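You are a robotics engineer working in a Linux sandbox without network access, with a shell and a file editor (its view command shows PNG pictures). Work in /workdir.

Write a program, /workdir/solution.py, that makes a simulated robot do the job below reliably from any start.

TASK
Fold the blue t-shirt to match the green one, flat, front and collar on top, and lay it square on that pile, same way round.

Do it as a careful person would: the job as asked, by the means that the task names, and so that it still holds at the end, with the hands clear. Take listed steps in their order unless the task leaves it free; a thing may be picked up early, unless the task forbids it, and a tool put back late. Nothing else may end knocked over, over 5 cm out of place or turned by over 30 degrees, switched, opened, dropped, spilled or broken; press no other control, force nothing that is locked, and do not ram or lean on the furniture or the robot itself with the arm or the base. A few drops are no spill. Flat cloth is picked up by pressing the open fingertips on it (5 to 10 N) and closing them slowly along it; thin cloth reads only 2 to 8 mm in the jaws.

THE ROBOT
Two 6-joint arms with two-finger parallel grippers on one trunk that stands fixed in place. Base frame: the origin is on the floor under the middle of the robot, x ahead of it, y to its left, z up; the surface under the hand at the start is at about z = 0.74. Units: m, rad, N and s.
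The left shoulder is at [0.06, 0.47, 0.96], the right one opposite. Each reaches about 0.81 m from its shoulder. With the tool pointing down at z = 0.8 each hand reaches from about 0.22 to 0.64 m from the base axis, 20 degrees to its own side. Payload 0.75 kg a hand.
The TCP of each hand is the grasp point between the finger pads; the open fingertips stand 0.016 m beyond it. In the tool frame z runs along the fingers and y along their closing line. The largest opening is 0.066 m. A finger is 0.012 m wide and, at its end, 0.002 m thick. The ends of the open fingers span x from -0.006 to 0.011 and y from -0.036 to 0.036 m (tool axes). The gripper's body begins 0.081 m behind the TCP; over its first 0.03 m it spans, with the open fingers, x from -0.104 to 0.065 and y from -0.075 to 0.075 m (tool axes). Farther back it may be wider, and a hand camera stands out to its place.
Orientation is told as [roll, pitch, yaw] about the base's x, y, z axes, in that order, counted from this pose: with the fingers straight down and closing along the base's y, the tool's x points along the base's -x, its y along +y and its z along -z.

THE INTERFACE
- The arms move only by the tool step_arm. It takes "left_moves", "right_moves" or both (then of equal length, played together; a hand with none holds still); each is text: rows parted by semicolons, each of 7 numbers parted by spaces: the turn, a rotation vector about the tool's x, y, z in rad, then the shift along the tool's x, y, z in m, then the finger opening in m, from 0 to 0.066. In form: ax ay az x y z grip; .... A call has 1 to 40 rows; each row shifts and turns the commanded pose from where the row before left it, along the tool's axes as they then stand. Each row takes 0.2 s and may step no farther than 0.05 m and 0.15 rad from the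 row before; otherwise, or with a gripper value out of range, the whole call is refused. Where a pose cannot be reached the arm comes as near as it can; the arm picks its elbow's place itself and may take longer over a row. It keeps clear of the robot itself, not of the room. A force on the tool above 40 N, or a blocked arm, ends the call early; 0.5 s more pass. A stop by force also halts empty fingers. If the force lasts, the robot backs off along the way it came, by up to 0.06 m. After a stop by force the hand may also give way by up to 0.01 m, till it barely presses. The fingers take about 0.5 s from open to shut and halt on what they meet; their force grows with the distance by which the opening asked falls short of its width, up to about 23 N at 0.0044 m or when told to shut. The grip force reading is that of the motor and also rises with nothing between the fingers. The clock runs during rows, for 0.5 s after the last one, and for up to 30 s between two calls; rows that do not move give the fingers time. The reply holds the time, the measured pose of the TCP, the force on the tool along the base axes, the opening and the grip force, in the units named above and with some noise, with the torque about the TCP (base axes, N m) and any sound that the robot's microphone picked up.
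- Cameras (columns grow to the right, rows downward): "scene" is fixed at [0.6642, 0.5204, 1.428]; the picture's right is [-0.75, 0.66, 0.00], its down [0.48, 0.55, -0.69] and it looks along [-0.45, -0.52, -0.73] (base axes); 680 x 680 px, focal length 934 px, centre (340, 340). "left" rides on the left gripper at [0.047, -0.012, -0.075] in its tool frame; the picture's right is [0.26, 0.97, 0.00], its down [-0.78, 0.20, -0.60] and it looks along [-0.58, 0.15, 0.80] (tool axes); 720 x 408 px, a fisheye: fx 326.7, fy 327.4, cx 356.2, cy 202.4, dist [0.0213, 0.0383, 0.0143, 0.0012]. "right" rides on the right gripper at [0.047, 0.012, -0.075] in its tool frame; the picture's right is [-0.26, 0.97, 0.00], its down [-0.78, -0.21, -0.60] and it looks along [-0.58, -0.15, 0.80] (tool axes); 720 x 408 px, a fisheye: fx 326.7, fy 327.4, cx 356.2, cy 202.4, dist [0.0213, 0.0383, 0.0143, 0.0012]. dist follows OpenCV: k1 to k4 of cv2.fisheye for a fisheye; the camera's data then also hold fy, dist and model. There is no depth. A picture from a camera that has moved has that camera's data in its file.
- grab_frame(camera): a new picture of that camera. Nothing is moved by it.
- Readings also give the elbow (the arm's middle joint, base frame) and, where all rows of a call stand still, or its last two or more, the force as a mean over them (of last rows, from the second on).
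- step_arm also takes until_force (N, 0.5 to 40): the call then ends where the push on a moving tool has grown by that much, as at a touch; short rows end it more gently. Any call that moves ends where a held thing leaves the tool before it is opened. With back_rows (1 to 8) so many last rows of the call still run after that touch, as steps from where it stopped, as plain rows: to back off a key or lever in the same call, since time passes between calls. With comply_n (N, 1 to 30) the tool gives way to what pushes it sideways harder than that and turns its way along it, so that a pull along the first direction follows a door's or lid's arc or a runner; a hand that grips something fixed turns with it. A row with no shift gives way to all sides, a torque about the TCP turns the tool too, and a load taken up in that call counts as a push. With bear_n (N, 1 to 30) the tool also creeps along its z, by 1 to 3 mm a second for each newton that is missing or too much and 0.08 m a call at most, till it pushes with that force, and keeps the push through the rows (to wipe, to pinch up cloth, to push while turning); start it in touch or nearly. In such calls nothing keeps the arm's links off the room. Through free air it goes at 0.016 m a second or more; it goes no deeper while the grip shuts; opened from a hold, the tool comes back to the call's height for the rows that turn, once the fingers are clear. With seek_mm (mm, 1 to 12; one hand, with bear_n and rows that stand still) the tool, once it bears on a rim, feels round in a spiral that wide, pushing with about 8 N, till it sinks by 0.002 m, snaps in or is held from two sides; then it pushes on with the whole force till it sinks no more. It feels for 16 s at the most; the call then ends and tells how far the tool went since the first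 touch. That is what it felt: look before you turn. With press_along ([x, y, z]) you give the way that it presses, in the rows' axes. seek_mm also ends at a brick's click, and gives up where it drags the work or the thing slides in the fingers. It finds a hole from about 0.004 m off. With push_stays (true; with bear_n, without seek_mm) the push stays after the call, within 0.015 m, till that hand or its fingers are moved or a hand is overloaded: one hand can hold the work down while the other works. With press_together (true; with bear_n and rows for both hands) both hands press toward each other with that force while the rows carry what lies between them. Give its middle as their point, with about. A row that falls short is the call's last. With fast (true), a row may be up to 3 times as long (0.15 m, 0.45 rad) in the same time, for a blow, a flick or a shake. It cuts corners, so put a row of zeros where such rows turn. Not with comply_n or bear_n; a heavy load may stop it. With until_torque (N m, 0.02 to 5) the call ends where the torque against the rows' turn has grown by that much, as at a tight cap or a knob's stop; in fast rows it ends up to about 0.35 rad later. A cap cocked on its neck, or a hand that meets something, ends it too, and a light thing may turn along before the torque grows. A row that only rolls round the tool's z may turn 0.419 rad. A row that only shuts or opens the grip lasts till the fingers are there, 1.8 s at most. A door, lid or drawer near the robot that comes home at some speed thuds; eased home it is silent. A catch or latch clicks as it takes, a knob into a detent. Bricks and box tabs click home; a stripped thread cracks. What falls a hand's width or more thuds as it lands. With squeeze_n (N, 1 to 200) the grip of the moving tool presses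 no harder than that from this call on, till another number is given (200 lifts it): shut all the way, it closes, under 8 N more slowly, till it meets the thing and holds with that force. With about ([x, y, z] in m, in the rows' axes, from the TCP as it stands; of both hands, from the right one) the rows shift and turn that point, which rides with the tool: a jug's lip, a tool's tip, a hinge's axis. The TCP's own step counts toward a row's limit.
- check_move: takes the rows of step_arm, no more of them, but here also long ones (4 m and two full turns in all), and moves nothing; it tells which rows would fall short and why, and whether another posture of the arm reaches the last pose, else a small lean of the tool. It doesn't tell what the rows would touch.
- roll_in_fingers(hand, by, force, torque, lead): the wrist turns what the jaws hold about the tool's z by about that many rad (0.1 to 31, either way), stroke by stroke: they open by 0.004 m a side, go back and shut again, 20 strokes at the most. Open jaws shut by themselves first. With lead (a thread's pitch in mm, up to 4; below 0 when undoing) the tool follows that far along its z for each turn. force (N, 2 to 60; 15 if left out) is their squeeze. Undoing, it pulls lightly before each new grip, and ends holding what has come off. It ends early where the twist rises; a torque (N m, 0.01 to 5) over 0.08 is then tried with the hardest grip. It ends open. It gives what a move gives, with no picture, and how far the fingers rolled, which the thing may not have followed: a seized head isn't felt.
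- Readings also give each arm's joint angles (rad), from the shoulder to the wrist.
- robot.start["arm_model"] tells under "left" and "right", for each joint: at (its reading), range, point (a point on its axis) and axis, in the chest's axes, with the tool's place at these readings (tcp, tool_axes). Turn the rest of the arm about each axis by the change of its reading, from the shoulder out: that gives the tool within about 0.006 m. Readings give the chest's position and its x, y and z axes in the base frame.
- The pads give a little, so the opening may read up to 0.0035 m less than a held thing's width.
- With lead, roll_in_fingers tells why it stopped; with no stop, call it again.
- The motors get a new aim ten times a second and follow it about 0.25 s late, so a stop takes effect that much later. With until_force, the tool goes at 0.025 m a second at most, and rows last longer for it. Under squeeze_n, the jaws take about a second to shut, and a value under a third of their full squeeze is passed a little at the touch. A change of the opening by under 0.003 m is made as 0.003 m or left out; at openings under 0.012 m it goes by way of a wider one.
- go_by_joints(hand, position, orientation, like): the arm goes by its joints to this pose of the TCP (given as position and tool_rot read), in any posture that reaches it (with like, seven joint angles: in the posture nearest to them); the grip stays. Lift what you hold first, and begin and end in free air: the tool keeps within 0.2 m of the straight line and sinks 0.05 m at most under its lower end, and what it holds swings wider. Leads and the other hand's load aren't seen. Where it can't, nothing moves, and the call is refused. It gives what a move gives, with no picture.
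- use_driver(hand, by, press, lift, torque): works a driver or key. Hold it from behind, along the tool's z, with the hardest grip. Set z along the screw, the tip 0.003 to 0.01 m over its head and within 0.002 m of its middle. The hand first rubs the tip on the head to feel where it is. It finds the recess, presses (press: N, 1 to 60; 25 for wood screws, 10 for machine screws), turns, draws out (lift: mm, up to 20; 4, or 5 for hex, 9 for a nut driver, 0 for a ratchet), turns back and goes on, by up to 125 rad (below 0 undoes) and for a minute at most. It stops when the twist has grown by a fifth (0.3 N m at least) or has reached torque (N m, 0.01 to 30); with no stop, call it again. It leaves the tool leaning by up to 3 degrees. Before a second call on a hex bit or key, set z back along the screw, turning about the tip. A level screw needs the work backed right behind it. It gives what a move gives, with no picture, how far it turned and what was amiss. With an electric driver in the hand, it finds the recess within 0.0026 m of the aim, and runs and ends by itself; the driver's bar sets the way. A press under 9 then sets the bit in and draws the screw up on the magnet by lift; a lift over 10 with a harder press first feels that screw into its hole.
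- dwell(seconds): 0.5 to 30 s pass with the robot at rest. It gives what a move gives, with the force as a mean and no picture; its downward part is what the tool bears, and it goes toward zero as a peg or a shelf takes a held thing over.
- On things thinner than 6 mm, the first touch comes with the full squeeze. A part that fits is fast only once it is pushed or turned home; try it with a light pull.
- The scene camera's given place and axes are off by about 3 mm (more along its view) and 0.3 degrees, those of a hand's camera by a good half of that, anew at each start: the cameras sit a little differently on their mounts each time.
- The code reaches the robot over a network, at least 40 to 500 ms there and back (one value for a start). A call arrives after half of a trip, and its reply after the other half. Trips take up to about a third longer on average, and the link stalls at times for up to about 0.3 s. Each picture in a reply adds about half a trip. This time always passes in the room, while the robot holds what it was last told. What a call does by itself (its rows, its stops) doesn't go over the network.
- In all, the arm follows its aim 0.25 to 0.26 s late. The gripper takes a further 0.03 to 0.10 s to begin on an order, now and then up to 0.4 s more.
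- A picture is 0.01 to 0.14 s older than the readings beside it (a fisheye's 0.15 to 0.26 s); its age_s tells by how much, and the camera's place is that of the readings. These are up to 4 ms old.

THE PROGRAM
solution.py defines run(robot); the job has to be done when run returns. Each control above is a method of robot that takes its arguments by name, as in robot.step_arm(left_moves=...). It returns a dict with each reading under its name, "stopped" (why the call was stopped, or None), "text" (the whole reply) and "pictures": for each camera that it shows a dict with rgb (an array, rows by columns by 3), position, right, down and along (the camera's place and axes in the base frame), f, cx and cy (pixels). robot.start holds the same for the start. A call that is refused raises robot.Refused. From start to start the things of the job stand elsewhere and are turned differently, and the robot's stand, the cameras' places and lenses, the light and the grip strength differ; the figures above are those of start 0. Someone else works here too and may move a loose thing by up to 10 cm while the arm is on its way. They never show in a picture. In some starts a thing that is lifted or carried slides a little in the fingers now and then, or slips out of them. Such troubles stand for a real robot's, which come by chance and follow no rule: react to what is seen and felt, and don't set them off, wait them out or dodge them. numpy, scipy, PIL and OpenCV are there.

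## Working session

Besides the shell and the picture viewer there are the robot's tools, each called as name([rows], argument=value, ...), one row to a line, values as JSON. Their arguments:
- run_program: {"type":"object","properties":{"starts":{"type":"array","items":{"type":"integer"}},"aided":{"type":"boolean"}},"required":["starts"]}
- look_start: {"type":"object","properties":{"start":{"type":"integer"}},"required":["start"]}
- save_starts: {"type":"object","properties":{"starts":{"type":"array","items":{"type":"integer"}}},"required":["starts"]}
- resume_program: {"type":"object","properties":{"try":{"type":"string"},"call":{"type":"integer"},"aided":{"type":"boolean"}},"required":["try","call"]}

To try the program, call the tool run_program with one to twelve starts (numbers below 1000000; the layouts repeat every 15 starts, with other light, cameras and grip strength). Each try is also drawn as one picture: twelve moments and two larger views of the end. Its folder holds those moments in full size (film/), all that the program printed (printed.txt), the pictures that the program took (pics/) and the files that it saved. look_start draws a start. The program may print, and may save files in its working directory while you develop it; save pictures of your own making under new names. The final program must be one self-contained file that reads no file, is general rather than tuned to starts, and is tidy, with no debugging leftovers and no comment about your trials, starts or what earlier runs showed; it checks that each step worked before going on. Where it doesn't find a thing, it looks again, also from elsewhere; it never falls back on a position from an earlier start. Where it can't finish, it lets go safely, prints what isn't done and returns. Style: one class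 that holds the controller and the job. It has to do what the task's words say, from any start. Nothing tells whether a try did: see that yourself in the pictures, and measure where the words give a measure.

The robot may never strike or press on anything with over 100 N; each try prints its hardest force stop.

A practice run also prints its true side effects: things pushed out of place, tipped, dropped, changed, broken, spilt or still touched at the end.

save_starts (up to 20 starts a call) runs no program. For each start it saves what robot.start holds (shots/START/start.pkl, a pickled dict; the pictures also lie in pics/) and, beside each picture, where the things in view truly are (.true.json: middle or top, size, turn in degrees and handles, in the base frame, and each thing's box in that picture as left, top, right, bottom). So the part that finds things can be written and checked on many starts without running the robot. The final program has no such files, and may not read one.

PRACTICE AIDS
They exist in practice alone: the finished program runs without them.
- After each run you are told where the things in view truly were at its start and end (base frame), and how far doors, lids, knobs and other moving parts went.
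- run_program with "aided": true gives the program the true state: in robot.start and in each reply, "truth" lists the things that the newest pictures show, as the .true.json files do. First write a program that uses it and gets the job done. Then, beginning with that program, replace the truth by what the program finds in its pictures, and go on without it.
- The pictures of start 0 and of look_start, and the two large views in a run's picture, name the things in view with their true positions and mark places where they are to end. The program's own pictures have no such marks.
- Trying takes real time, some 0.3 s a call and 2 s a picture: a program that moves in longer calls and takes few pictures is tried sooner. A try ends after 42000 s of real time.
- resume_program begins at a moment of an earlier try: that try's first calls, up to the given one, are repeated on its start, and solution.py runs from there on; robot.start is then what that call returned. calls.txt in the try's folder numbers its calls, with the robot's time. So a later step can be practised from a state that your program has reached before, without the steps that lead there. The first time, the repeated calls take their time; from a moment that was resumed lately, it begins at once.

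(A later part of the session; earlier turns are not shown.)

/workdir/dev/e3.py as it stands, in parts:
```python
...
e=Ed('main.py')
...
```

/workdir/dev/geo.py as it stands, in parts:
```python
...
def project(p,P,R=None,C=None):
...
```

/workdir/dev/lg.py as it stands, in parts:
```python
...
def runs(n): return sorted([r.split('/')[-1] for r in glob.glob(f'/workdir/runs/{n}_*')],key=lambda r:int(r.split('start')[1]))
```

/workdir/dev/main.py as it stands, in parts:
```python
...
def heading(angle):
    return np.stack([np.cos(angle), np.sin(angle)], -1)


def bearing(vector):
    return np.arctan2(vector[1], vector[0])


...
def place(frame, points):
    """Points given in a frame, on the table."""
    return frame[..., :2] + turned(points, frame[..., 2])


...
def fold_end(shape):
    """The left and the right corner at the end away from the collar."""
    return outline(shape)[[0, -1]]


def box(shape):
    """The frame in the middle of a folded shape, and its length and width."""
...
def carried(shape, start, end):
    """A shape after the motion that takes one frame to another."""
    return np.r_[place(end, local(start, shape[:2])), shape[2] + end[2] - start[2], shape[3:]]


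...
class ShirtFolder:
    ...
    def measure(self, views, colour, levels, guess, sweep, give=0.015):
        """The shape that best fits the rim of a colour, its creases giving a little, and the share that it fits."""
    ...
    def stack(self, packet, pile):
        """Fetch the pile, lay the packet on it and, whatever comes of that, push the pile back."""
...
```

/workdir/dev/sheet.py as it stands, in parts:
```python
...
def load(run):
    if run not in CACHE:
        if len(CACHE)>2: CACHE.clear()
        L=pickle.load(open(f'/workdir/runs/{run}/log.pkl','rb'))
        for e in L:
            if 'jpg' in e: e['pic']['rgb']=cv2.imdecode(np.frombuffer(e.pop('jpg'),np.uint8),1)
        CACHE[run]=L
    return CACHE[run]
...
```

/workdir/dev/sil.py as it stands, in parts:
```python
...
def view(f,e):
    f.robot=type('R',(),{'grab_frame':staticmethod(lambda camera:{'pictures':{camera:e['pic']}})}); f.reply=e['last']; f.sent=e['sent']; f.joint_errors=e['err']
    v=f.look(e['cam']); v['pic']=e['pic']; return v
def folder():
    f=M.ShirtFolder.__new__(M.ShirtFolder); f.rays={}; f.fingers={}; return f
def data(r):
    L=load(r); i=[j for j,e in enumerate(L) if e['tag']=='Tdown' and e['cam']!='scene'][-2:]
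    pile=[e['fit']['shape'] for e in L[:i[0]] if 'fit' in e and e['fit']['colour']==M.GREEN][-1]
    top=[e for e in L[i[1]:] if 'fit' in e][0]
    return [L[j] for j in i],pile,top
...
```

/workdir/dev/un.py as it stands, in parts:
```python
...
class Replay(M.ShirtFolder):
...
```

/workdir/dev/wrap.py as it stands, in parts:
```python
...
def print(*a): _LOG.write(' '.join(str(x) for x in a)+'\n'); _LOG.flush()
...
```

View /tmp/a.png

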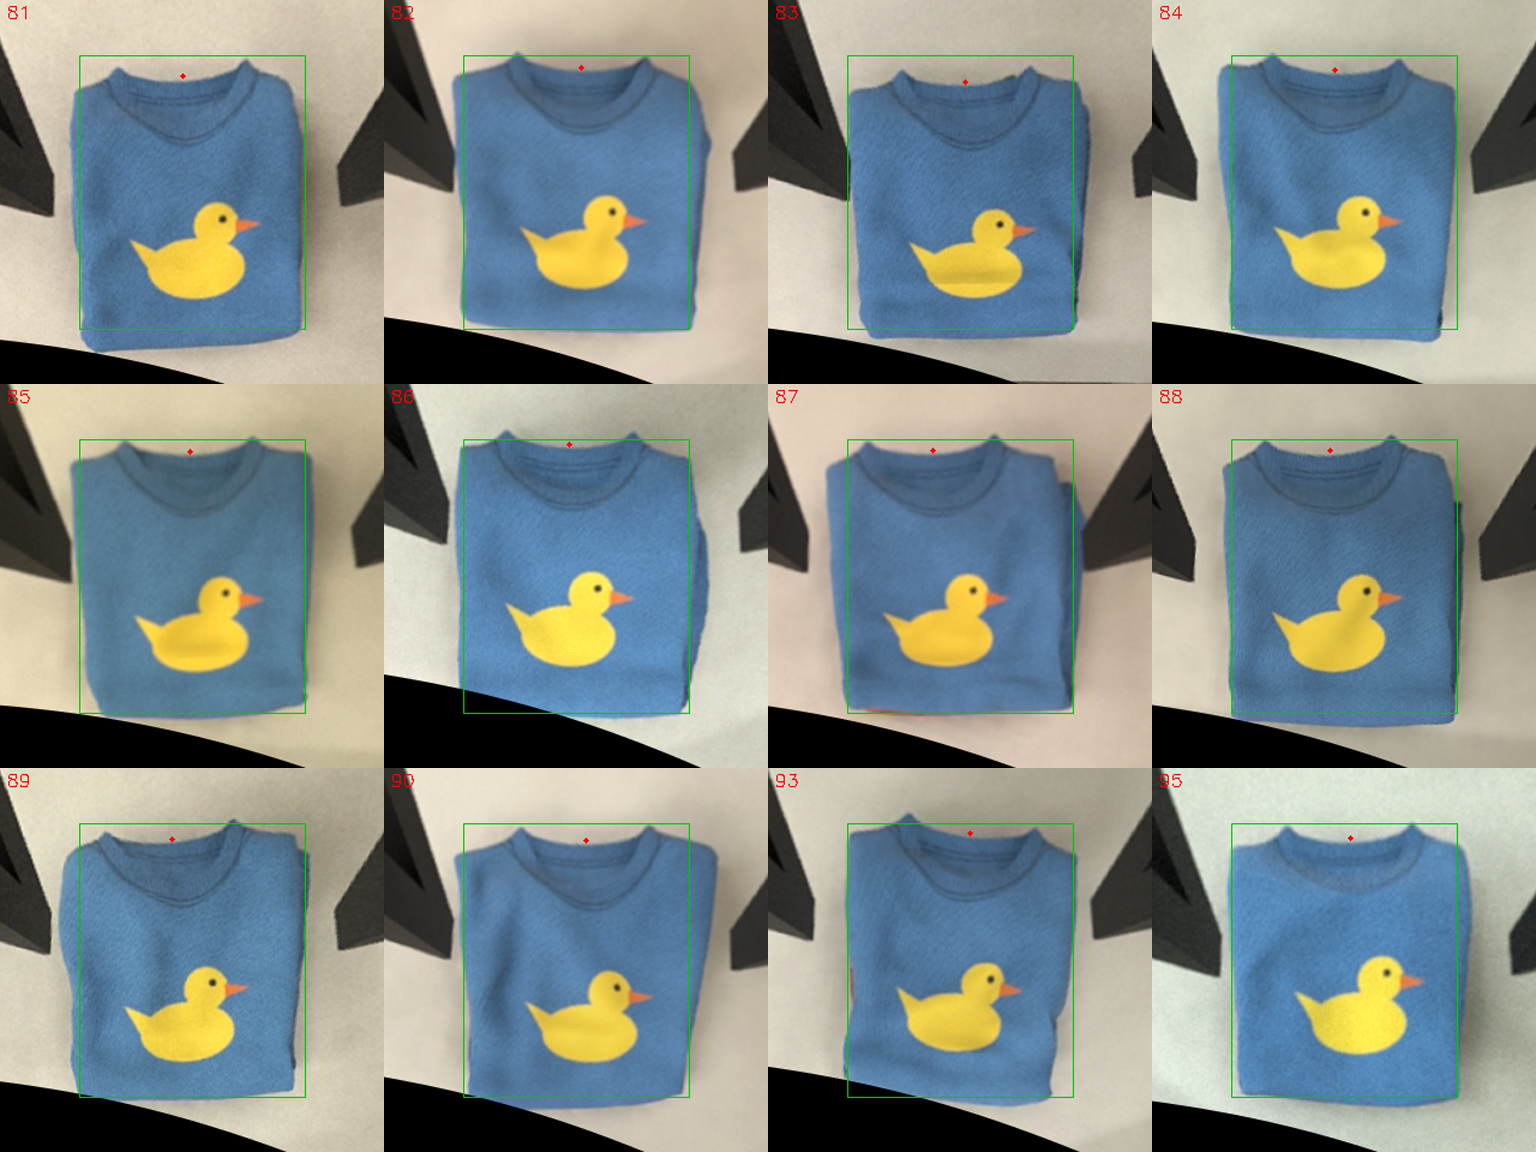

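```bash
cd /workdir/dev; export PYTHONPATH=.:$PYTHONPATH; cat > prof.py <<'E'
# half-width profiles of the final packet about its own axis (neck to middle of the fold), from the picture taken right after the lay or at the end
import sys,numpy as np,cv2
import main as M
from geo import project
def prof(v,pic,R,C,fr,z=0.795):
    U,W=np.meshgrid(np.arange(0.16,-0.16,-0.001),np.arange(0.16,-0.16,-0.001),indexing='ij'); P=M.place(fr,np.stack([U,W],-1))
    uv=project(pic,np.dstack([P,np.full_like(U,z)]),R,C).astype(np.float32); m=cv2.remap(v['labels'],uv[...,0],uv[...,1],cv2.INTER_NEAREST)
    b=cv2.morphologyEx((m==M.BLUE).astype(np.uint8),cv2.MORPH_OPEN,np.ones((3,3))); out=[]
    for u in(85,60,30,0,-40,-80):
        x=np.where(b[160-u])[0]; out.append((160-x.min(),x.max()-160))
    return np.array(out)
def ownframe(sh):
    near=M.fold_end(sh).mean(0); nk=M.place(sh,(0.436,0)); a=M.bearing(nk-near); return np.r_[nk-0.1*M.heading(a),a]
for n in sys.argv[1:]:
    A=[]
    if n in('021','025','026','027','028'):
        from un import Replay
        for l in open(f'ends/{n}.txt'):
            a=l.split(); k=a[0]; a=np.array(a[1:],float); f=Replay(f'{n}_start{k}'); fr=np.r_[a[4:6],np.radians(a[6]+90)]
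            vs=[f.view(-2),f.view(-1)]; g=np.r_[0,0,0,M.FOLDED,M.FOLDED]; sh,_=f.measure(vs,M.BLUE,[0.790],M.carried(g,M.box(g)[0],fr),20); v=vs[1]
            A.append((k,prof(v,v['pic'],v['R'],v['C'],ownframe(sh))))
    else:
        from sil import *
        for r in runs(n):
            if "Tdown" not in [e["tag"] for e in load(r)] or r in('022_start46','022_start53'): continue
            E,pile,top=data(r); v=view(folder(),top); A.append((r[9:],prof(v,top['pic'],*cam(top),ownframe(top['fit']['shape']))))
    for k,p in A: print(n,k,'L',p[:,0],'R',p[:,1],'max',p[:,0].max()+p[:,1].max())
    P=np.array([p for _,p in A]); mx=P.max(1).sum(1); print(n,'MEAN L',P.mean(0)[:,0].round(),'R',P.mean(0)[:,1].round(),'sd',P.std(0).T.round().tolist(),'max',mx.mean().round(),mx.std().round())
E
python3 prof.py 022 023 024 025
```

```text
022 45 L [88 88 89 86 87 88] R [ 98 120 113 105  97  94] max 209
022 47 L [104 105 109 108 105  98] R [98 98 99 98 96 95] max 208
022 48 L [80 81 81 81 79 85] R [ 75 107 113 111  97  90] max 198
022 49 L [ 88 106 106 103  98  93] R [87 92 95 94 93 89] max 201
022 51 L [101 102  99  97  93  87] R [86 94 94 90 87 94] max 196
022 52 L [107 109 104 102  96  93] R [85 87 87 85 87 88] max 197
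022 54 L [ 97  98 100  98  94  94] R [ 97 100 101  99  95  93] max 201
022 57 L [87 92 92 91 88 88] R [ 90 104 105 101  97  89] max 197
022 58 L [85 91 89 86 84 86] R [80 86 87 87 86 81] max 178
022 59 L [98 97 97 95 92 91] R [ 95 113 105 101  96  94] max 211
022 MEAN L [94. 97. 97. 95. 92. 90.] R [ 89. 100. 100.  97.  93.  91.] sd [[9.0, 8.0, 8.0, 8.0, 7.0, 4.0], [8.0, 11.0, 9.0, 8.0, 4.0, 4.0]] max 200.0 9.0
023 60 L [ 99 105 102 100 100  96] R [83 99 98 98 97 95] max 204
023 61 L [94 94 94 91 87 86] R [88 90 91 90 87 83] max 185
023 62 L [98 97 95 91 87 90] R [88 92 88 89 89 85] max 190
023 63 L [95 94 94 93 90 92] R [81 89 91 91 91 89] max 186
023 64 L [95 94 94 91 89 87] R [90 94 94 92 91 85] max 189
023 66 L [101 101 100  95  91  87] R [88 90 91 90 87 85] max 192
023 67 L [90 95 92 92 92 93] R [82 84 91 92 91 87] max 187
023 68 L [ 99 101 104  98  93  87] R [ 92  98 102  98  93  87] max 206
023 69 L [83 83 83 83 82 84] R [ 86 120 111 102  96  93] max 204
023 70 L [ 98 102  97  93  89  88] R [90 89 89 89 85 82] max 192
023 71 L [92 94 95 93 91 90] R [88 94 94 91 88 90] max 189
023 MEAN L [95. 96. 95. 93. 90. 89.] R [87. 94. 95. 93. 90. 87.] sd [[5.0, 6.0, 5.0, 4.0, 4.0, 3.0], [3.0, 9.0, 6.0, 4.0, 4.0, 4.0]] max 193.0 7.0
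024 48 L [91 98 97 99 92 87] R [74 77 79 80 80 82] max 181
024 60 L [103 108 114 111 106  97] R [79 85 84 86 87 89] max 203
024 63 L [ 99 112 127 119 105  91] R [67 68 72 76 77 78] max 205
024 65 L [ 93 111 108 104  98  94] R [89 95 97 93 93 90] max 208
024 66 L [102 106 108 105  99  95] R [82 90 90 88 88 89] max 198
024 69 L [94 97 95 94 88 85] R [95 94 94 89 85 84] max 192
024 72 L [ 86 110 107 103  96  91] R [78 80 82 82 83 87] max 197
024 73 L [ 97 100 102  97  93  93] R [85 87 89 89 87 89] max 191
024 74 L [100 103 103 101  99  92] R [92 94 93 92 90 88] max 197
024 76 L [91 94 92 90 85 84] R [100 101  99  95  89  83] max 195
024 77 L [103 103 108 105  99  89] R [75 78 81 83 84 82] max 192
024 80 L [ 90  94 107 101  91  92] R [82 87 87 86 86 85] max 194
024 MEAN L [ 96. 103. 106. 102.  96.  91.] R [83. 86. 87. 87. 86. 86.] sd [[5.0, 6.0, 9.0, 7.0, 6.0, 4.0], [9.0, 9.0, 8.0, 5.0, 4.0, 4.0]] max 196.0 7.0
025 81 L [90 93 94 94 91 90] R [89 93 95 93 92 90] max 189
025 82 L [105 103 105  99  93  96] R [ 91 100 104 101  98  95] max 209
025 83 L [98 97 98 94 91 89] R [93 99 98 95 93 88] max 197
025 84 L [96 95 95 91 86 88] R [95 98 98 96 92 88] max 194
025 85 L [98 97 97 95 90 90] R [98 99 98 95 92 88] max 197
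025 86 L [91 94 94 92 92 93] R [ 97 102 108 111 109 100] max 205
025 87 L [89 90 91 93 92 92] R [ 97 112 119 114 106  98] max 212
025 88 L [87 87 90 89 89 92] R [ 93  99 105 103 100  95] max 197
025 89 L [89 93 96 91 89 91] R [109 110 105 103  96  91] max 206
025 90 L [104 103 101  98  91  90] R [107 106 103  99  93  88] max 211
025 93 L [99 98 97 91 83 87] R [88 89 91 91 85 84] max 190
025 95 L [ 97 100  99  96  93  91] R [94 98 99 96 94 90] max 199
025 MEAN L [95. 96. 96. 94. 90. 91.] R [ 96. 100. 102. 100.  96.  91.] sd [[6.0, 5.0, 4.0, 3.0, 3.0, 2.0], [6.0, 6.0, 7.0, 7.0, 6.0, 5.0]] max 200.0 8.0
```

```bash
cd /workdir; ls; ls runs | tail -15; cmp solution.py dev/main.py && echo same; sed -n 1,120p dev/main.py
```

```text
dev
pics
runs
shots
solution.py
start0
024_start76
024_start77
024_start80
025_start81
025_start82
025_start83
025_start84
025_start85
025_start86
025_start87
025_start88
025_start89
025_start90
025_start93
025_start95
same
"""Fold the blue t-shirt like the green one and lay it square on the pile.

The shirt lies flat, back up, with its hem toward the robot. Both hands fold
its sides in and its hem up to the collar, turn the packet half round on the
table, lift it by the fold and lay it down front up. As the pile lies out of
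the left hand's reach, it is slid nearer for this and slid back afterwards.

A frame is [x, y, angle] on the table. In a shirt's frame u runs from the hem
to the collar and v to the left. A shape is a shirt's frame followed, for the
left and the right side, by the u and |v| of the near corner and the |v| of the
crease at the shoulder, or by three NaN where that side lies open.
A pose is [x, y, z, yaw, lean x, lean y, opening] of the fingertips.
"""
import re
from collections import namedtuple

import cv2
import numpy as np
from scipy.optimize import least_squares
from scipy.spatial.transform import Rotation
from scipy.stats import qmc

rad = np.radians
KEEP = np.nan

# The robot
SIDE = {"left": 1, "right": -1}
SHOULDER = {hand: np.array([0.06, 0.47 * s, 0.96]) for hand, s in SIDE.items()}
UPPER_ARM, FOREARM, HAND, FINGERTIP, OPEN = 0.3058, 0.300, 0.216, 0.016, 0.066
POINTING_DOWN = np.diag([-1.0, 1.0, -1.0])
GRIPPER_HULL = np.array(
    [(x, y, -0.097) for x in (-0.012, 0.012) for y in (-0.075, 0.075)]
    + [(x, y, z) for x in (-0.104, 0.065) for y in (-0.012, 0.012) for z in (-0.097, -0.127)])
TRUNK_FRONT = 0.190
JOINT_ERROR = rad([1.0, 0.7, 0.7, 3.0, 2.0, 4.0])  # how far the joints may truly lie from their readings
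SAG = 0.018  # how far a rising hand stays below its command
FREE = 0.047  # the length of a row in free air

# The table and the shirts
TABLE, PILE_TOP = 0.740, 0.782
HIDDEN, OTHER, BLUE, GREEN = range(4)
FLAT_RIM, PACKET_RIM = [TABLE + 0.005], [TABLE + 0.005, TABLE + 0.02]  # the levels at which an outline is seen
RIM_ON_PILE = {GREEN: PILE_TOP - 0.016, BLUE: PILE_TOP + 0.010}
PATTERN = np.array([(0.0, 0.1665), (0.262, 0.1665), (0.247, 0.207), (0.340, 0.259), (0.402, 0.150),
                    (0.437, 0.068), (0.450, 0.054), (0.439, 0.028), (0.436, 0.0)])  # half a flat shirt's outline
HEM_CORNER, CUFF_CORNER = PATTERN[0], PATTERN[3]
LENGTH, SHOULDER_U = 0.450, 0.425
CREASE = {1: slice(3, 6), -1: slice(6, 9)}
LIES_OPEN, FOLDED = [np.nan] * 3, [0.221, 0.0945, 0.0945]
TOLERANCE = 0.025

# The folds. What is added to half the pile's width, at the hem and at the shoulder, for the two sides' creases:
CREASE_AIMS, CREASE_AT_HEM = ((-0.015, 0.011), (-0.006, 0.008)), -0.012
SIDE_PLACES = (0.290, 0.005, 6), (0.283, 0.025, 0)  # the shirt's x, and its y and degrees toward the side in hand
# The way of a side: the part done, the part of the full height, and the part of the sag that is made up for.
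ARC = (0.275, 0.83, 1), (0.5, 1, 1), (0.725, 0.85, 0.5), (0.9, 0.51, 0), (0.985, 0.24, 0)
HEM_RISE, HEM_DRAW = ((0.0, 0.04), (-0.015, 0.10), (-0.045, 0.175)), 0.136  # u and height; how far the collar follows
# The way of the hem from there: the distance to go, the height and the part done.
HEM_ARC = (0.252, 0.168, 0), (0.18, 0.168, 0.3), (0.099, 0.129, 0.6), (0.036, 0.076, 0.9), (0.0, 0.04, 1)
HEM_OFFSET = 0.0, 0.011  # where to aim the hem, as its layer slips sideways when the packet is turned over
CORNER_BITE, WRIST_TURN = 0.033, 35  # cloth taken at a corner; degrees by which the hem's hand turns and leans
Pinch = namedtuple("Pinch", "bite inset tilt splay rim over thickness")
HEM_PINCH = Pinch(bite=0.040, inset=0.030, tilt=37, splay=15, rim=0.008, over=0.11, thickness=0.0)
FOLD_PINCH = Pinch(bite=0.032, inset=0.030, tilt=33, splay=0, rim=0.011, over=0.14, thickness=0.0042)
HANG_PITCH, HANG_TILT, HANG_SPLAY = 28, 17, -12  # degrees that the hands add while the packet hangs
LAY_OFFSET = np.array([0.003, -0.006, rad(-3)])  # where to aim in the pile's frame
ASKEW = 0.007  # with its collar end farther off the pile's middle, the packet is laid anew


def unit(vector):
    return np.asarray(vector, float) / np.linalg.norm(vector)


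def wrap(angle):
    return (angle + np.pi) % (2 * np.pi) - np.pi


def heading(angle):
    return np.stack([np.cos(angle), np.sin(angle)], -1)


def bearing(vector):
    return np.arctan2(vector[1], vector[0])


def turned(points, angle):
    points = np.asarray(points, float)
    return points[..., :1] * heading(angle) + points[..., 1:] * heading(angle + np.pi / 2)


def place(frame, points):
    """Points given in a frame, on the table."""
    return frame[..., :2] + turned(points, frame[..., 2])


def local(frame, points):
    """Points on the table, in a frame."""
    return turned(points - frame[:2], -frame[2])


def outline(shape):
    """The polygon of a shape on the table."""
    halves = []
    for side, (near, near_v, far_v) in zip((1, -1), shape[3:].reshape(2, 3)):
        half = PATTERN
        if not np.isnan(near):
            shoulder = np.interp(far_v, PATTERN[[5, 4], 1], PATTERN[[5, 4], 0])
            half = np.vstack([(near, near_v), (shoulder, far_v), PATTERN[5:]])
        halves.append(half * [1, side])
    return place(shape, np.vstack([halves[0], halves[1][-2::-1]]))


def fold_end(shape):
    """The left and the right corner at the end away from the collar."""
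    return outline(shape)[[0, -1]]


def box(shape):
    """The frame in the middle of a folded shape, and its length and width."""
    left, right = shape[3:].reshape(2, 3)
```

```bash
cd /workdir; sed -n 120,620p dev/main.py
```

```text
    left, right = shape[3:].reshape(2, 3)
    near = fold_end(shape).mean(0)
    angle = bearing(place(shape, (SHOULDER_U, (left[2] - right[2]) / 2)) - near)
    length = (place(shape, (LENGTH, 0)) - near) @ heading(angle)
    size = np.array([length, (left[1:].sum() + right[1:].sum()) / 2])
    return np.r_[near + length / 2 * heading(angle), angle], size


def shifted(shape, shift):
    """A frame, shape or pose, moved along the table."""
    return np.r_[shape[:2] + shift, shape[2:]]


def carried(shape, start, end):
    """A shape after the motion that takes one frame to another."""
    return np.r_[place(end, local(start, shape[:2])), shape[2] + end[2] - start[2], shape[3:]]


def distances(polygon, points):
    """Signed distances of points from a polygon's edge."""
    edges = np.roll(polygon, -1, 0) - polygon
    gaps = points[:, None] - polygon
    along = np.clip((gaps * edges).sum(-1) / (edges * edges).sum(-1), 0, 1)
    gaps = gaps - along[..., None] * edges
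    lengths = np.hypot(gaps[..., 0], gaps[..., 1])
    rows, nearest = np.arange(len(points)), lengths.argmin(1)
    gaps, edges = gaps[rows, nearest], edges[nearest]
    return lengths[rows, nearest] * np.sign(gaps[:, 1] * edges[:, 0] - gaps[:, 0] * edges[:, 1])


def rim_gaps(shape, rim):
    """By how much rays pass outside a shape, given where they cross one or more levels of its rim."""
    return np.min([distances(outline(shape), level) for level in rim], axis=0)


def is_packet(shape):
    return shape[3] > LENGTH / 4


def robust_fit(residuals, count):
    """Parameters, in units of their spread, that make most residuals (in m) small."""
    x = np.zeros(count)
    for scale, loss in ((0.02, "soft_l1"), (0.008, "cauchy"), (0.003, "cauchy")):
        x = least_squares(lambda y: np.r_[residuals(y), 0.008 * y], x, loss=loss, f_scale=scale, max_nfev=12).x
    return x


def pose(xy=(KEEP, KEEP), z=KEEP, yaw=KEEP, lean=(KEEP, KEEP), grip=KEEP):
    """A pose; what is left out stays as it is."""
    return np.array([xy[0], xy[1], z, yaw, lean[0], lean[1], grip], float)


def leaning(degrees, toward):
    return rad(degrees) * heading(toward)


def tilted(xy, z, yaw, degrees=0.0, grip=KEEP):
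    return pose(xy, z, yaw, leaning(degrees, yaw), grip)


def tool_axes(p):
    turn = Rotation.from_rotvec([p[5], -p[4], 0]) * Rotation.from_rotvec([0, 0, p[3]])
    return turn.as_matrix() @ POINTING_DOWN


def pose_at(tip, axes, like):
    """The pose with this tip and these axes that has the turn and the opening of another."""
    lean = np.arccos(np.clip(-axes[2, 2], -1, 1)) * heading(bearing(axes[:2, 2]))
    upright = Rotation.from_rotvec([-lean[1], lean[0], 0]).as_matrix() @ axes
    return pose(tip, tip[2], like[3] + wrap(bearing(-upright[:, 0]) - like[3]), lean, like[6])


def displaced(p, twist):
    return pose_at(p[:3] + twist[3:], Rotation.from_rotvec(twist[:3]).as_matrix() @ tool_axes(p), p)


def facing(hand, xy, z, angle, tilt, pitch=0.0, splay=0.0, grip=KEEP):
    """A pose that is tilted toward the other hand and closes along the angle, toward which it is pitched."""
    upright = tilted(xy, z, angle - SIDE[hand] * rad(90 + splay), tilt, grip)
    return displaced(upright, np.r_[leaning(pitch, angle - np.pi / 2), np.zeros(4)])


def arm_links(hand, p):
    """The wrist from the shoulder, and the directions of upper arm, forearm and hand."""
    lean = np.hypot(p[..., 4], p[..., 5])[..., None] + 1e-9
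    fingers = np.concatenate([p[..., 4:6] * np.sin(lean) / lean, -np.cos(lean)], -1)
    wrist = p[..., :3] - HAND * fingers - SHOULDER[hand]
    radius = np.hypot(wrist[..., 0], wrist[..., 1])[..., None]
    span = np.clip(np.hypot(radius, wrist[..., 2:]), 0.1, 0.605)
    links = []
    for sign, a, b in ((1, UPPER_ARM, FOREARM), (-1, FOREARM, UPPER_ARM)):
        rise = np.arctan2(wrist[..., 2:], radius) + sign * np.arccos((a * a + span ** 2 - b * b) / (2 * a * span))
        links.append(np.concatenate([wrist[..., :2] / radius * np.cos(rise), np.sin(rise)], -1))
    return wrist, links[0], links[1], fingers


def strain(hand, p):
    """Above zero where the arm is overstretched, cramped, at its shoulder's stop or straight at the wrist."""
    wrist, upper, fore, fingers = arm_links(hand, p)
    bend = np.arccos(np.clip((fore * fingers).sum(-1), -1, 1))
    return np.maximum.reduce([np.abs(np.linalg.norm(wrist, axis=-1) - 0.383) - 0.203,
                              0.1 * (rad(10) - np.arcsin(upper[..., 2])), 0.1 * (rad(18) - bend)])


def within_reach(hand, p, slack=0.0):
    """The pose, leaning outward by as much as the arm needs."""
    if strain(hand, p) <= slack:
        return p
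    leans = np.array(sorted(np.arange(-30, 70, 0.5), key=abs))
    options = np.tile(p, (len(leans), 1))
    options[:, 4:6] += rad(leans)[:, None] * unit(p[:2] - SHOULDER[hand][:2])
    return options[np.argmin(np.maximum(strain(hand, options), slack))]


def joint_twists(hand, p):
    """The turn and the shift of the fingertips for each radian of each joint."""
    wrist, upper, fore, fingers = arm_links(hand, p)
    across = unit([-wrist[1], wrist[0], 0])
    axes = np.array([(0, 0, 1), across, across, fore, unit(np.cross(fore, fingers)), fingers])
    points = SHOULDER[hand] + np.array([np.zeros(3), np.zeros(3), UPPER_ARM * upper, wrist, wrist, wrist])
    return np.hstack([axes, np.cross(axes, p[:3] - points)])


def clears_trunk(p, front):
    hull = p[:3] + GRIPPER_HULL @ tool_axes(p).T
    return ((hull[:, 0] > front) | (hull[:, 2] > 0.85)).all()


def step_row(a, b):
    """The row of step_arm that leads from one pose to another."""
    axes_a, axes_b = tool_axes(a), tool_axes(b)
    shift = b[:3] - FINGERTIP * axes_b[:, 2] - a[:3] + FINGERTIP * axes_a[:, 2]
    return np.r_[Rotation.from_matrix(axes_a.T @ axes_b).as_rotvec(), axes_a.T @ shift, b[6]]


class ShirtFolder:
    """Drives the two arms by what the hand cameras show, and does the job with them."""

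    def __init__(self, robot):
        self.robot = robot
        self.reply = robot.start
        self.joint_errors = {hand: np.zeros(6) for hand in SIDE}
        self.sent = {hand: self.read_pose(hand, pose(yaw=0.0, grip=OPEN)) for hand in SIDE}
        self.aim = dict(self.sent)
        self.trunk = TRUNK_FRONT + 0.004
        self.rays = {}
        self.fingers = {}
        self.to_do = ["fold the sides in", "fold the hem up", "lay the shirt square on the pile"]

    # Moving

    def read_pose(self, hand, like):
        axes = Rotation.from_euler("xyz", self.reply[hand + "_tool_rot"]).as_matrix() @ POINTING_DOWN
        return pose_at(np.array(self.reply[hand + "_position"]) + FINGERTIP * axes[:, 2], axes, like)

    def true_pose(self, hand):
        read = self.read_pose(hand, self.sent[hand])
        return displaced(read, self.joint_errors[hand] @ joint_twists(hand, read))

    def motor_pose(self, hand, wanted):
        """What to ask of the motors so that the fingertips truly come to a pose."""
        wanted = p = within_reach(hand, wanted)
        for _ in range(2):
            p = displaced(wanted, -self.joint_errors[hand] @ joint_twists(hand, p))
        return within_reach(hand, p, 0.003)

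    @staticmethod
    def rows_between(start, end, step):
        """The poses, by hand, of the rows that lead from one set of poses to another."""
        count = max(max(np.linalg.norm((end[h] - start[h])[:3]) / step,
                        np.linalg.norm((end[h] - start[h])[3:6]) / 0.146) for h in start)
        way = [start]
        for part in np.linspace(0, 1, int(count) + 2)[1:]:
            a = way[-1]
            b = {h: within_reach(h, start[h] + (end[h] - start[h]) * part, 0.008) for h in start}
            rows = [step_row(a[h], b[h]) for h in start]
            pieces = max(max(np.linalg.norm(r[:3]) / 0.148, np.linalg.norm(r[3:6]) / 0.049) for r in rows)
            way += [{h: a[h] + (b[h] - a[h]) * f for h in start} for f in np.linspace(0, 1, int(pieces) + 2)[1:]]
        return way[1:]

    def play(self, way):
        """Run rows to these motor poses, passing over a few that fall short. False if the arms were held up."""
        hands, shortfalls = list(way[0]), 0
        while way:
            poses, way = [self.sent] + way[:40], way[40:]
            moves = {hand + "_moves": ";".join(" ".join(f"{value:.5f}" for value in step_row(a[hand], b[hand]))
                                               for a, b in zip(poses, poses[1:])) for hand in hands}
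            self.reply = self.robot.step_arm(**moves)
            self.sent = {**self.sent, **poses[-1]}
            short = re.search(r"hand out of reach.*?row (\d+)", self.reply["text"])
            if not (short or self.reply["stopped"]):
                continue
            here = {hand: self.read_pose(hand, self.sent[hand]) for hand in hands}
            self.sent.update(here)
            shortfalls += 1
            if "robot's body" in self.reply["text"]:
                self.trunk = min(self.trunk + 0.003, TRUNK_FRONT + 0.03)
            if self.reply["stopped"] or shortfalls > 6:
                self.aim.update({hand: self.true_pose(hand) for hand in hands})
                return False
            way = poses[int(short[1]) + 1:] + way
            way[:1] = self.rows_between(here, way[0], 0.02) if way else []
        return True

    def move(self, *keys, rest=0):
        """Go through keys of (poses by hand, length of a row), then stand still for some rows."""
        hands = [hand for hand in SIDE if any(hand in poses for poses, _ in keys)]
        way = [{hand: self.sent[hand] for hand in hands}]
        for poses, step in keys:
            end = dict(way[-1])
            for hand, p in poses.items():
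                self.aim[hand] = np.where(np.isnan(p), self.aim[hand], p)
                end[hand] = self.motor_pose(hand, self.aim[hand])
            way += self.rows_between(way[-1], end, step)
        return self.play(way[1:] + way[-1:] * rest)

    def set_grip(self, hands, opening):
        for _ in range(2):
            for hand in hands:
                self.aim[hand] = np.r_[self.aim[hand][:6], opening]
            if self.play([{hand: np.r_[self.sent[hand][:6], opening] for hand in hands}]):
                return

    def holds(self, hand, thickness=0.0):
        return max(thickness, 0.0006) < self.reply[hand + "_opening"] < 0.025

    def lifted(self, z=0.89):
        """The key that takes both hands straight up, clear of the cloth and the pile."""
        return {hand: pose(z=max(self.aim[hand][2], z)) for hand in SIDE}, 0.04

    def parked(self, hand):
        return tilted((0.34, 0.40 * SIDE[hand]), 1.03, -SIDE[hand] * rad(40), grip=OPEN)

    # Seeing

    def look(self, camera, close=False):
        """A view: each pixel's label, with the camera's place as the motors tell it.

        What is dark counts as hidden. In a close view that holds for the hand's own fingers only, not for shadows.
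        """
        picture = self.robot.grab_frame(camera=camera)["pictures"][camera]
        if camera not in self.rays:
            self.rays[camera] = self.pixel_rays(picture)
        view = {"camera": camera, "place": np.array(picture["position"], float),
                "axes": np.array([picture["right"], picture["down"], picture["along"]], float).T}
        if camera in SIDE:
            read = self.read_pose(camera, self.sent[camera])
            view["tip"], view["twists"] = read[:3], joint_twists(camera, read)
        image = cv2.GaussianBlur(picture["rgb"], (0, 0), 0.8).astype(np.float32) + 1
        spots, _ = self.on_plane(view, self.rays[camera][::6, ::6].reshape(-1, 3), TABLE)
        colours = image[::6, ::6].reshape(-1, 3)
        on_table = (np.abs(spots[:, 0] - 0.55) < 0.32) & (np.abs(spots[:, 1]) < 0.6)
        colours = colours[on_table] if on_table.sum() > 100 else colours
        pale = colours.min(1)
        image /= np.median(colours[pale >= 0.8 * np.percentile(pale, 98)], axis=0)
        red, green, blue = np.moveaxis(image, -1, 0)
        bright = image.max(-1)
        labels = np.where((bright > 0.42) | ((red > 1.6 * green) & (red > 0.2)), OTHER, HIDDEN).astype(np.uint8)
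        labels[(blue > 1.45 * red) & (bright > 0.25)] = BLUE
        labels[(green > 1.18 * red) & (green > 1.2 * blue) & (bright > 0.2)] = GREEN
        printed = ((red > 1.9 * blue) & (green > 1.6 * blue) & (green > 0.45)).astype(np.uint8)
        labels[cv2.dilate(cv2.erode(printed, np.ones((5, 5))), np.ones((35, 35))) > 0] = HIDDEN
        view["labels"] = labels = cv2.medianBlur(labels, 3)
        if camera in SIDE and self.reply[camera + "_opening"] > OPEN - 0.004:
            self.fingers[camera] = self.fingers.get(camera, 0) + np.where(labels == HIDDEN, 1, -1)
            if close:
                shaded = np.where((blue > 1.45 * red) & (bright > 0.12), BLUE, OTHER)
                labels[labels == HIDDEN] = shaded[labels == HIDDEN]
                labels[cv2.dilate((self.fingers[camera] > 0).astype(np.uint8), np.ones((5, 5))) > 0] = HIDDEN
        return view

    @staticmethod
    def pixel_rays(picture):
        height, width = picture["rgb"].shape[:2]
        columns, rows = np.meshgrid(np.arange(width), np.arange(height))
        flat = np.stack([(columns - picture["cx"]) / picture["f"],
                         (rows - picture["cy"]) / picture.get("fy", picture["f"])], -1)
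        if picture.get("model") == "fisheye":
            flat = cv2.fisheye.undistortPoints(flat, np.eye(3), np.array(picture["dist"], float))
        rays = np.dstack([flat, np.ones((height, width))])
        return rays / np.linalg.norm(rays, axis=-1, keepdims=True)

    def on_plane(self, view, rays, z, joint_errors=None):
        """Where a view's rays meet a level plane, and the sine of their slope."""
        origin, axes = view["place"], view["axes"]
        if view["camera"] in SIDE:
            twist = (joint_errors or self.joint_errors)[view["camera"]] @ view["twists"]
            turn = Rotation.from_rotvec(twist[:3]).as_matrix()
            origin, axes = view["tip"] + twist[3:] + turn @ (origin - view["tip"]), turn @ axes
        rays = rays @ axes.T
        slope = np.maximum(-rays[:, 2], 0.02)
        return origin[:2] + rays[:, :2] * ((origin[2] - z) / slope)[:, None], slope

    def edge_rays(self, view, colour):
        """The rays to the rim of a colour, except where the robot or the print makes that rim."""
        labels = view["labels"]
        patch = cv2.morphologyEx((labels == colour).astype(np.uint8), cv2.MORPH_OPEN, np.ones((5, 5)))
        rim = cv2.morphologyEx(patch, cv2.MORPH_GRADIENT, cv2.getStructuringElement(cv2.MORPH_CROSS, (3, 3)))
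        hidden = cv2.morphologyEx((labels == HIDDEN).astype(np.uint8), cv2.MORPH_OPEN, np.ones((5, 5)))
        return self.rays[view["camera"]][(rim > 0) & (cv2.dilate(hidden, np.ones((9, 9))) == 0)]

    def edge_points(self, views, colour, levels, steep=0.6):
        """For each level, where the steep rays to the rim of a colour cross it, one ray to a small cell."""
        points = []
        for view in views:
            rays = self.edge_rays(view, colour)
            spots, slope = self.on_plane(view, rays, levels[0])
            rays, spots = rays[slope > steep], spots[slope > steep]
            rays = rays[np.unique(np.round(spots / 0.004), axis=0, return_index=True)[1]]
            points.append([self.on_plane(view, rays, z)[0] for z in levels])
        return np.concatenate(points, axis=1)

    def search(self, views, colour, z, shape, sweep):
        """The shape, moved to where it best covers a colour when turned by up to sweep degrees."""
        cell, corner, cells = 0.01, np.array([-0.2, -1.1]), (160, 220)
        votes = np.zeros(cells, np.float32)
        for view in views:
            labels = view["labels"][::3, ::3].ravel()
            spots, slope = self.on_plane(view, self.rays[view["camera"]][::3, ::3].reshape(-1, 3), z)
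            index = np.round((spots - corner) / cell).astype(int)
            seen = (labels != HIDDEN) & (slope > 0.4) & ((index >= 0) & (index < cells)).all(1)
            np.add.at(votes, tuple(index[seen].T), np.where(labels[seen] == colour, 1, -1))
        middle = np.r_[outline(shape).mean(0), 0.0]
        matches = []
        for turn in rad(np.arange(-sweep, sweep + 1, 5)):
            polygon = np.round(outline(carried(shape, middle, np.array([0.4, 0.4, turn]))) / cell)
            stamp = cv2.fillPoly(np.zeros((81, 81), np.float32), [polygon[:, ::-1].astype(np.int32)], 1)
            scores = cv2.matchTemplate(np.sign(votes), stamp, cv2.TM_CCORR)
            best = np.array(np.unravel_index(scores.argmax(), scores.shape))
            matches.append((scores.max(), *(corner + cell * best + 0.4), turn))
        return carried(shape, middle, np.array(max(matches)[1:]))

    def measure(self, views, colour, levels, guess, sweep, give=0.015):
        """The shape that best fits the rim of a colour, its creases giving a little, and the share that it fits."""
        shape = self.search(views, colour, np.mean(levels), guess, sweep)
        rim = self.edge_points(views, colour, levels)
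        near = rim[:, np.abs(rim_gaps(shape, rim)) < 0.06]
        if near.shape[1] < 60:
            return shape, 0.0
        middle = np.r_[outline(shape).mean(0), 0.0]

        def varied(x):
            cut = shape + np.r_[0, 0, 0, give * x[3:]]
            return carried(cut, middle, middle + x[:3] * [0.03, 0.03, rad(6)])

        shape = varied(robust_fit(lambda x: rim_gaps(varied(x), near), 9))
        gaps = np.abs(rim_gaps(shape, rim))
        return shape, (gaps[gaps < 0.2] < 0.012).mean()

    def viewpoint(self, hand, xy, z, yaw, tilt=0.0):
        """A pose to look from, drawn in toward the shoulder until the hand needs little more lean."""
        p = tilted((max(xy[0], 0.28), xy[1]), z, yaw, tilt, OPEN)
        while strain(hand, p) > 0.025:
            p[:2] -= 0.01 * unit(p[:2] - SHOULDER[hand][:2])
        return p

    def find_blue(self, expected, *others, give=0.015):
        """Look down on the blue shirt from both sides, and from elsewhere if need be, for the shape that fits it.

        The expected shape wins a close match against the others that the shirt may have.
        """
        polygon = outline(expected)
        middle = (polygon.min(0) + polygon.max(0)) / 2
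        spread = max(0.155, 0.4 * np.ptp(polygon[:, 1]))
        views = []
        for height, wider, enough in ((1.03, 0.0, 0.82), (1.10, 0.08, 0.72), (1.00, 0.04, 0.62)):
            poses = {hand: self.viewpoint(hand, middle + [0, s * (spread + wider)], height, -s * np.pi / 2)
                     for hand, s in SIDE.items()}
            apart = {hand: np.r_[KEEP, (self.aim[hand][1:] + p[1:]) / 2] for hand, p in poses.items()}
            apart = {hand: np.r_[p[:2], max(p[2], 0.92), p[3:]] for hand, p in apart.items()}
            self.move(self.lifted(), (apart, FREE), (poses, FREE), rest=2)
            views += [self.look(hand) for hand in SIDE]
            fits = [self.measure(views, BLUE, PACKET_RIM if is_packet(guess) else FLAT_RIM, guess, 30, give)
                    for guess in (expected, *others)]
            shape, share = max(fits, key=lambda fit: fit[1] + 0.08 * (fit is fits[0]))
            if share > enough:
                return shape
        raise RuntimeError("the blue shirt does not lie as it should")

    def find_pile(self, guess, colour=GREEN, give=0.015):
        """Look down on the pile's top shirt with the right hand, and from elsewhere if need be."""
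        self.move(self.lifted(), ({"left": self.parked("left")}, FREE))
        frame, views = box(guess)[0], []
        for shift in ((-0.11, 0.02), (-0.05, 0.03), (-0.07, 0.12), (-0.07, -0.12)):
            self.move(({"right": self.viewpoint("right", place(frame, shift), 1.04, wrap(frame[2]), -8)}, FREE), rest=2)
            views.append(self.look("right"))
            if len(views) > 1:
                shape, share = self.measure(views, colour, [RIM_ON_PILE[colour]], guess, 40, give)
                if share > 0.6:
                    return shape
        raise RuntimeError("the pile cannot be made out")

    def corner_shift(self, hand, shape, corner, z, steep=0.6):
        """How far a corner lies from where it is expected, seen from close by; None if it is not there."""
        polygon = outline(shape)
        points = self.edge_points([self.look(hand, close=True)], BLUE, [z], steep)[0]
        points = points[np.linalg.norm(points - corner, axis=1) < 0.06]
        if len(points) < 10:
            return None
        shift = 0.02 * robust_fit(lambda x: distances(polygon, points - 0.02 * x), 2)
        return shift if (np.abs(distances(polygon, points - shift)) < 0.008).mean() > 0.5 else None

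    def collar_shift(self, strip):
        """How far a strip's collar end lies from where it is expected. Each hand sees the shoulder across from it."""
        shifts = [self.corner_shift(hand, strip, place(strip, (SHOULDER_U, -s * strip[CREASE[-s]][2])),
                                    FLAT_RIM[0], 0.35) for hand, s in SIDE.items()]
        return np.zeros(2) if any(shift is None for shift in shifts) else np.mean(shifts, 0)

    def sideways_miss(self, frame):
        """How far left of the pile's frame the packet's collar end lies, as the hands that hold its fold see it."""
        sides = []
        for hand, s in SIDE.items():
            view = self.look(hand)
            cloth = cv2.erode((view["labels"] == BLUE).astype(np.uint8), np.ones((3, 3))) > 0
            u, v = local(frame, self.on_plane(view, self.rays[hand][cloth], PILE_TOP + 0.005)[0]).T
            sides.append(np.max(s * v, where=(np.abs(u - 0.10) < 0.03) & (np.abs(v) < 0.17), initial=0.0))
        return (sides[0] - sides[1]) / 2 if min(sides) > 0.04 else 0.0

    def survey(self, middle, height):
        """Views of the table from all cameras, then of the flat shirt from all round, and that shirt's rough shape."""
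        self.move(({hand: self.viewpoint(hand, middle + np.array([0, 0.22 * s]), height, -s * np.pi / 2)
                    for hand, s in SIDE.items()}, FREE), rest=2)
        views = [self.look(camera) for camera in ("scene", "left", "right")]
        shirt = self.search(views, BLUE, TABLE, np.r_[middle, 0.0, LIES_OPEN, LIES_OPEN], 60)
        if np.linalg.norm(outline(shirt).mean(0) - middle) > 0.4:
            return views, shirt
        stations = (0.10, 0.24, 0.92, -80, 25), (0.24, 0.19, 0.94, -10, 0), (0.22, 0.14, 1.02, 60, -15)
        for u, v, z, yaw, tilt in stations:
            self.move(({hand: self.viewpoint(hand, place(shirt, (u, s * v)), z, s * rad(yaw), tilt)
                        for hand, s in SIDE.items()}, FREE), rest=2)
            views += [self.look(hand) for hand in SIDE]
        return views, self.search(views, BLUE, TABLE, shirt, 30)

    def calibrate(self, views, shirt):
        """Find the joints' errors from the flat shirt's outline. Gives its shape, or None if the views disagree."""
        rims = []
        for view in views:
            rays = self.edge_rays(view, BLUE)
            spots, slope = self.on_plane(view, rays, TABLE)
            rays = rays[(slope > 0.4) & (np.abs(distances(outline(shirt), spots)) < 0.1)]
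            rims.append(rays[::len(rays) // 120 + 1])
        if sum(map(len, rims)) < 400:
            return None

        def unpack(x):
            errors = {"left": JOINT_ERROR * x[:6], "right": JOINT_ERROR * x[6:12]}
            return errors, shirt + np.r_[x[12:15] * [0.05, 0.05, rad(10)], np.zeros(6)]

        def residuals(x):
            errors, moved = unpack(x)
            spots, slopes = zip(*(self.on_plane(v, r, TABLE + 0.002, errors) for v, r in zip(views, rims)))
            spots = (spots[0] + 0.002 * x[15:],) + spots[1:]
            return distances(outline(moved), np.vstack(spots)) * np.concatenate(slopes)

        x = robust_fit(residuals, 17)
        if np.percentile(np.abs(residuals(x)), 75) > 0.005:
            return None
        self.joint_errors, shirt = unpack(x)
        self.aim = {hand: self.true_pose(hand) for hand in SIDE}
        return shirt

    def find_shirt_and_pile(self):
        """The shapes of the flat blue shirt and of the green one, looked for from up to three places."""
        for middle, height in (((0.40, 0.08), 1.06), ((0.42, -0.04), 1.10), ((0.38, 0.18), 1.10)):
            views, shirt = self.survey(middle, height)
            shirt = self.calibrate(views, shirt)
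            if shirt is not None and sum((view["labels"] == GREEN).sum() for view in views) > 3000:
                pile = self.search(views, GREEN, RIM_ON_PILE[GREEN], np.r_[np.zeros(3), FOLDED, FOLDED], 40)
                pile = self.find_pile(pile)
                return self.find_blue(shirt), pile
        raise RuntimeError("the flat blue shirt and the pile cannot be made out")

    # Handling cloth

    def pinch(self, shape, grasps, z, depth, over=0.11, back=0.0, thickness=0.0, seen_again=False):
        """Pinch the cloth with both hands. grasps holds by hand the pose, the corner and the way out of it.

        Each hand first checks on its corner, from as far back as is asked. It tries again, with a
        deeper bite, if it holds less than the thickness of all the layers.
        """
        def hover(hand, height):
            p = grasps[hand][0]
            lean = p[4:6] - leaning(450 * back, p[3])
            return pose(p[:2] + shifts[hand] - back * heading(p[3]), TABLE + height, p[3], lean, OPEN)

        shifts = {hand: np.zeros(2) for hand in grasps}
        self.move(self.lifted(TABLE + over), ({hand: hover(hand, over) for hand in shifts}, FREE))
        for attempt in range(3):
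            self.move(({hand: hover(hand, 0.05 + back / 3) for hand in shifts}, 0.03), rest=2)
            presses = {}
            for hand in shifts:
                p, corner, out = grasps[hand]
                shift = self.corner_shift(hand, shifted(shape, shifts[hand]), corner + shifts[hand], z)
                if shift is not None:
                    shifts[hand] = shifts[hand] + shift
                elif not seen_again:
                    return self.let_go()
                xy = p[:2] + shifts[hand] - 0.004 * unit(p[:2] - SHOULDER[hand][:2]) - 0.004 * attempt * out
                lean = p[4:6] - rad(1.5 + 2 * attempt) * out
                presses[hand] = pose(xy, TABLE - depth - 0.002 * attempt, p[3], lean, p[6])
            above = {hand: np.r_[p[:2], TABLE + 0.035 + back / 2, p[3:]] for hand, p in presses.items()}
```

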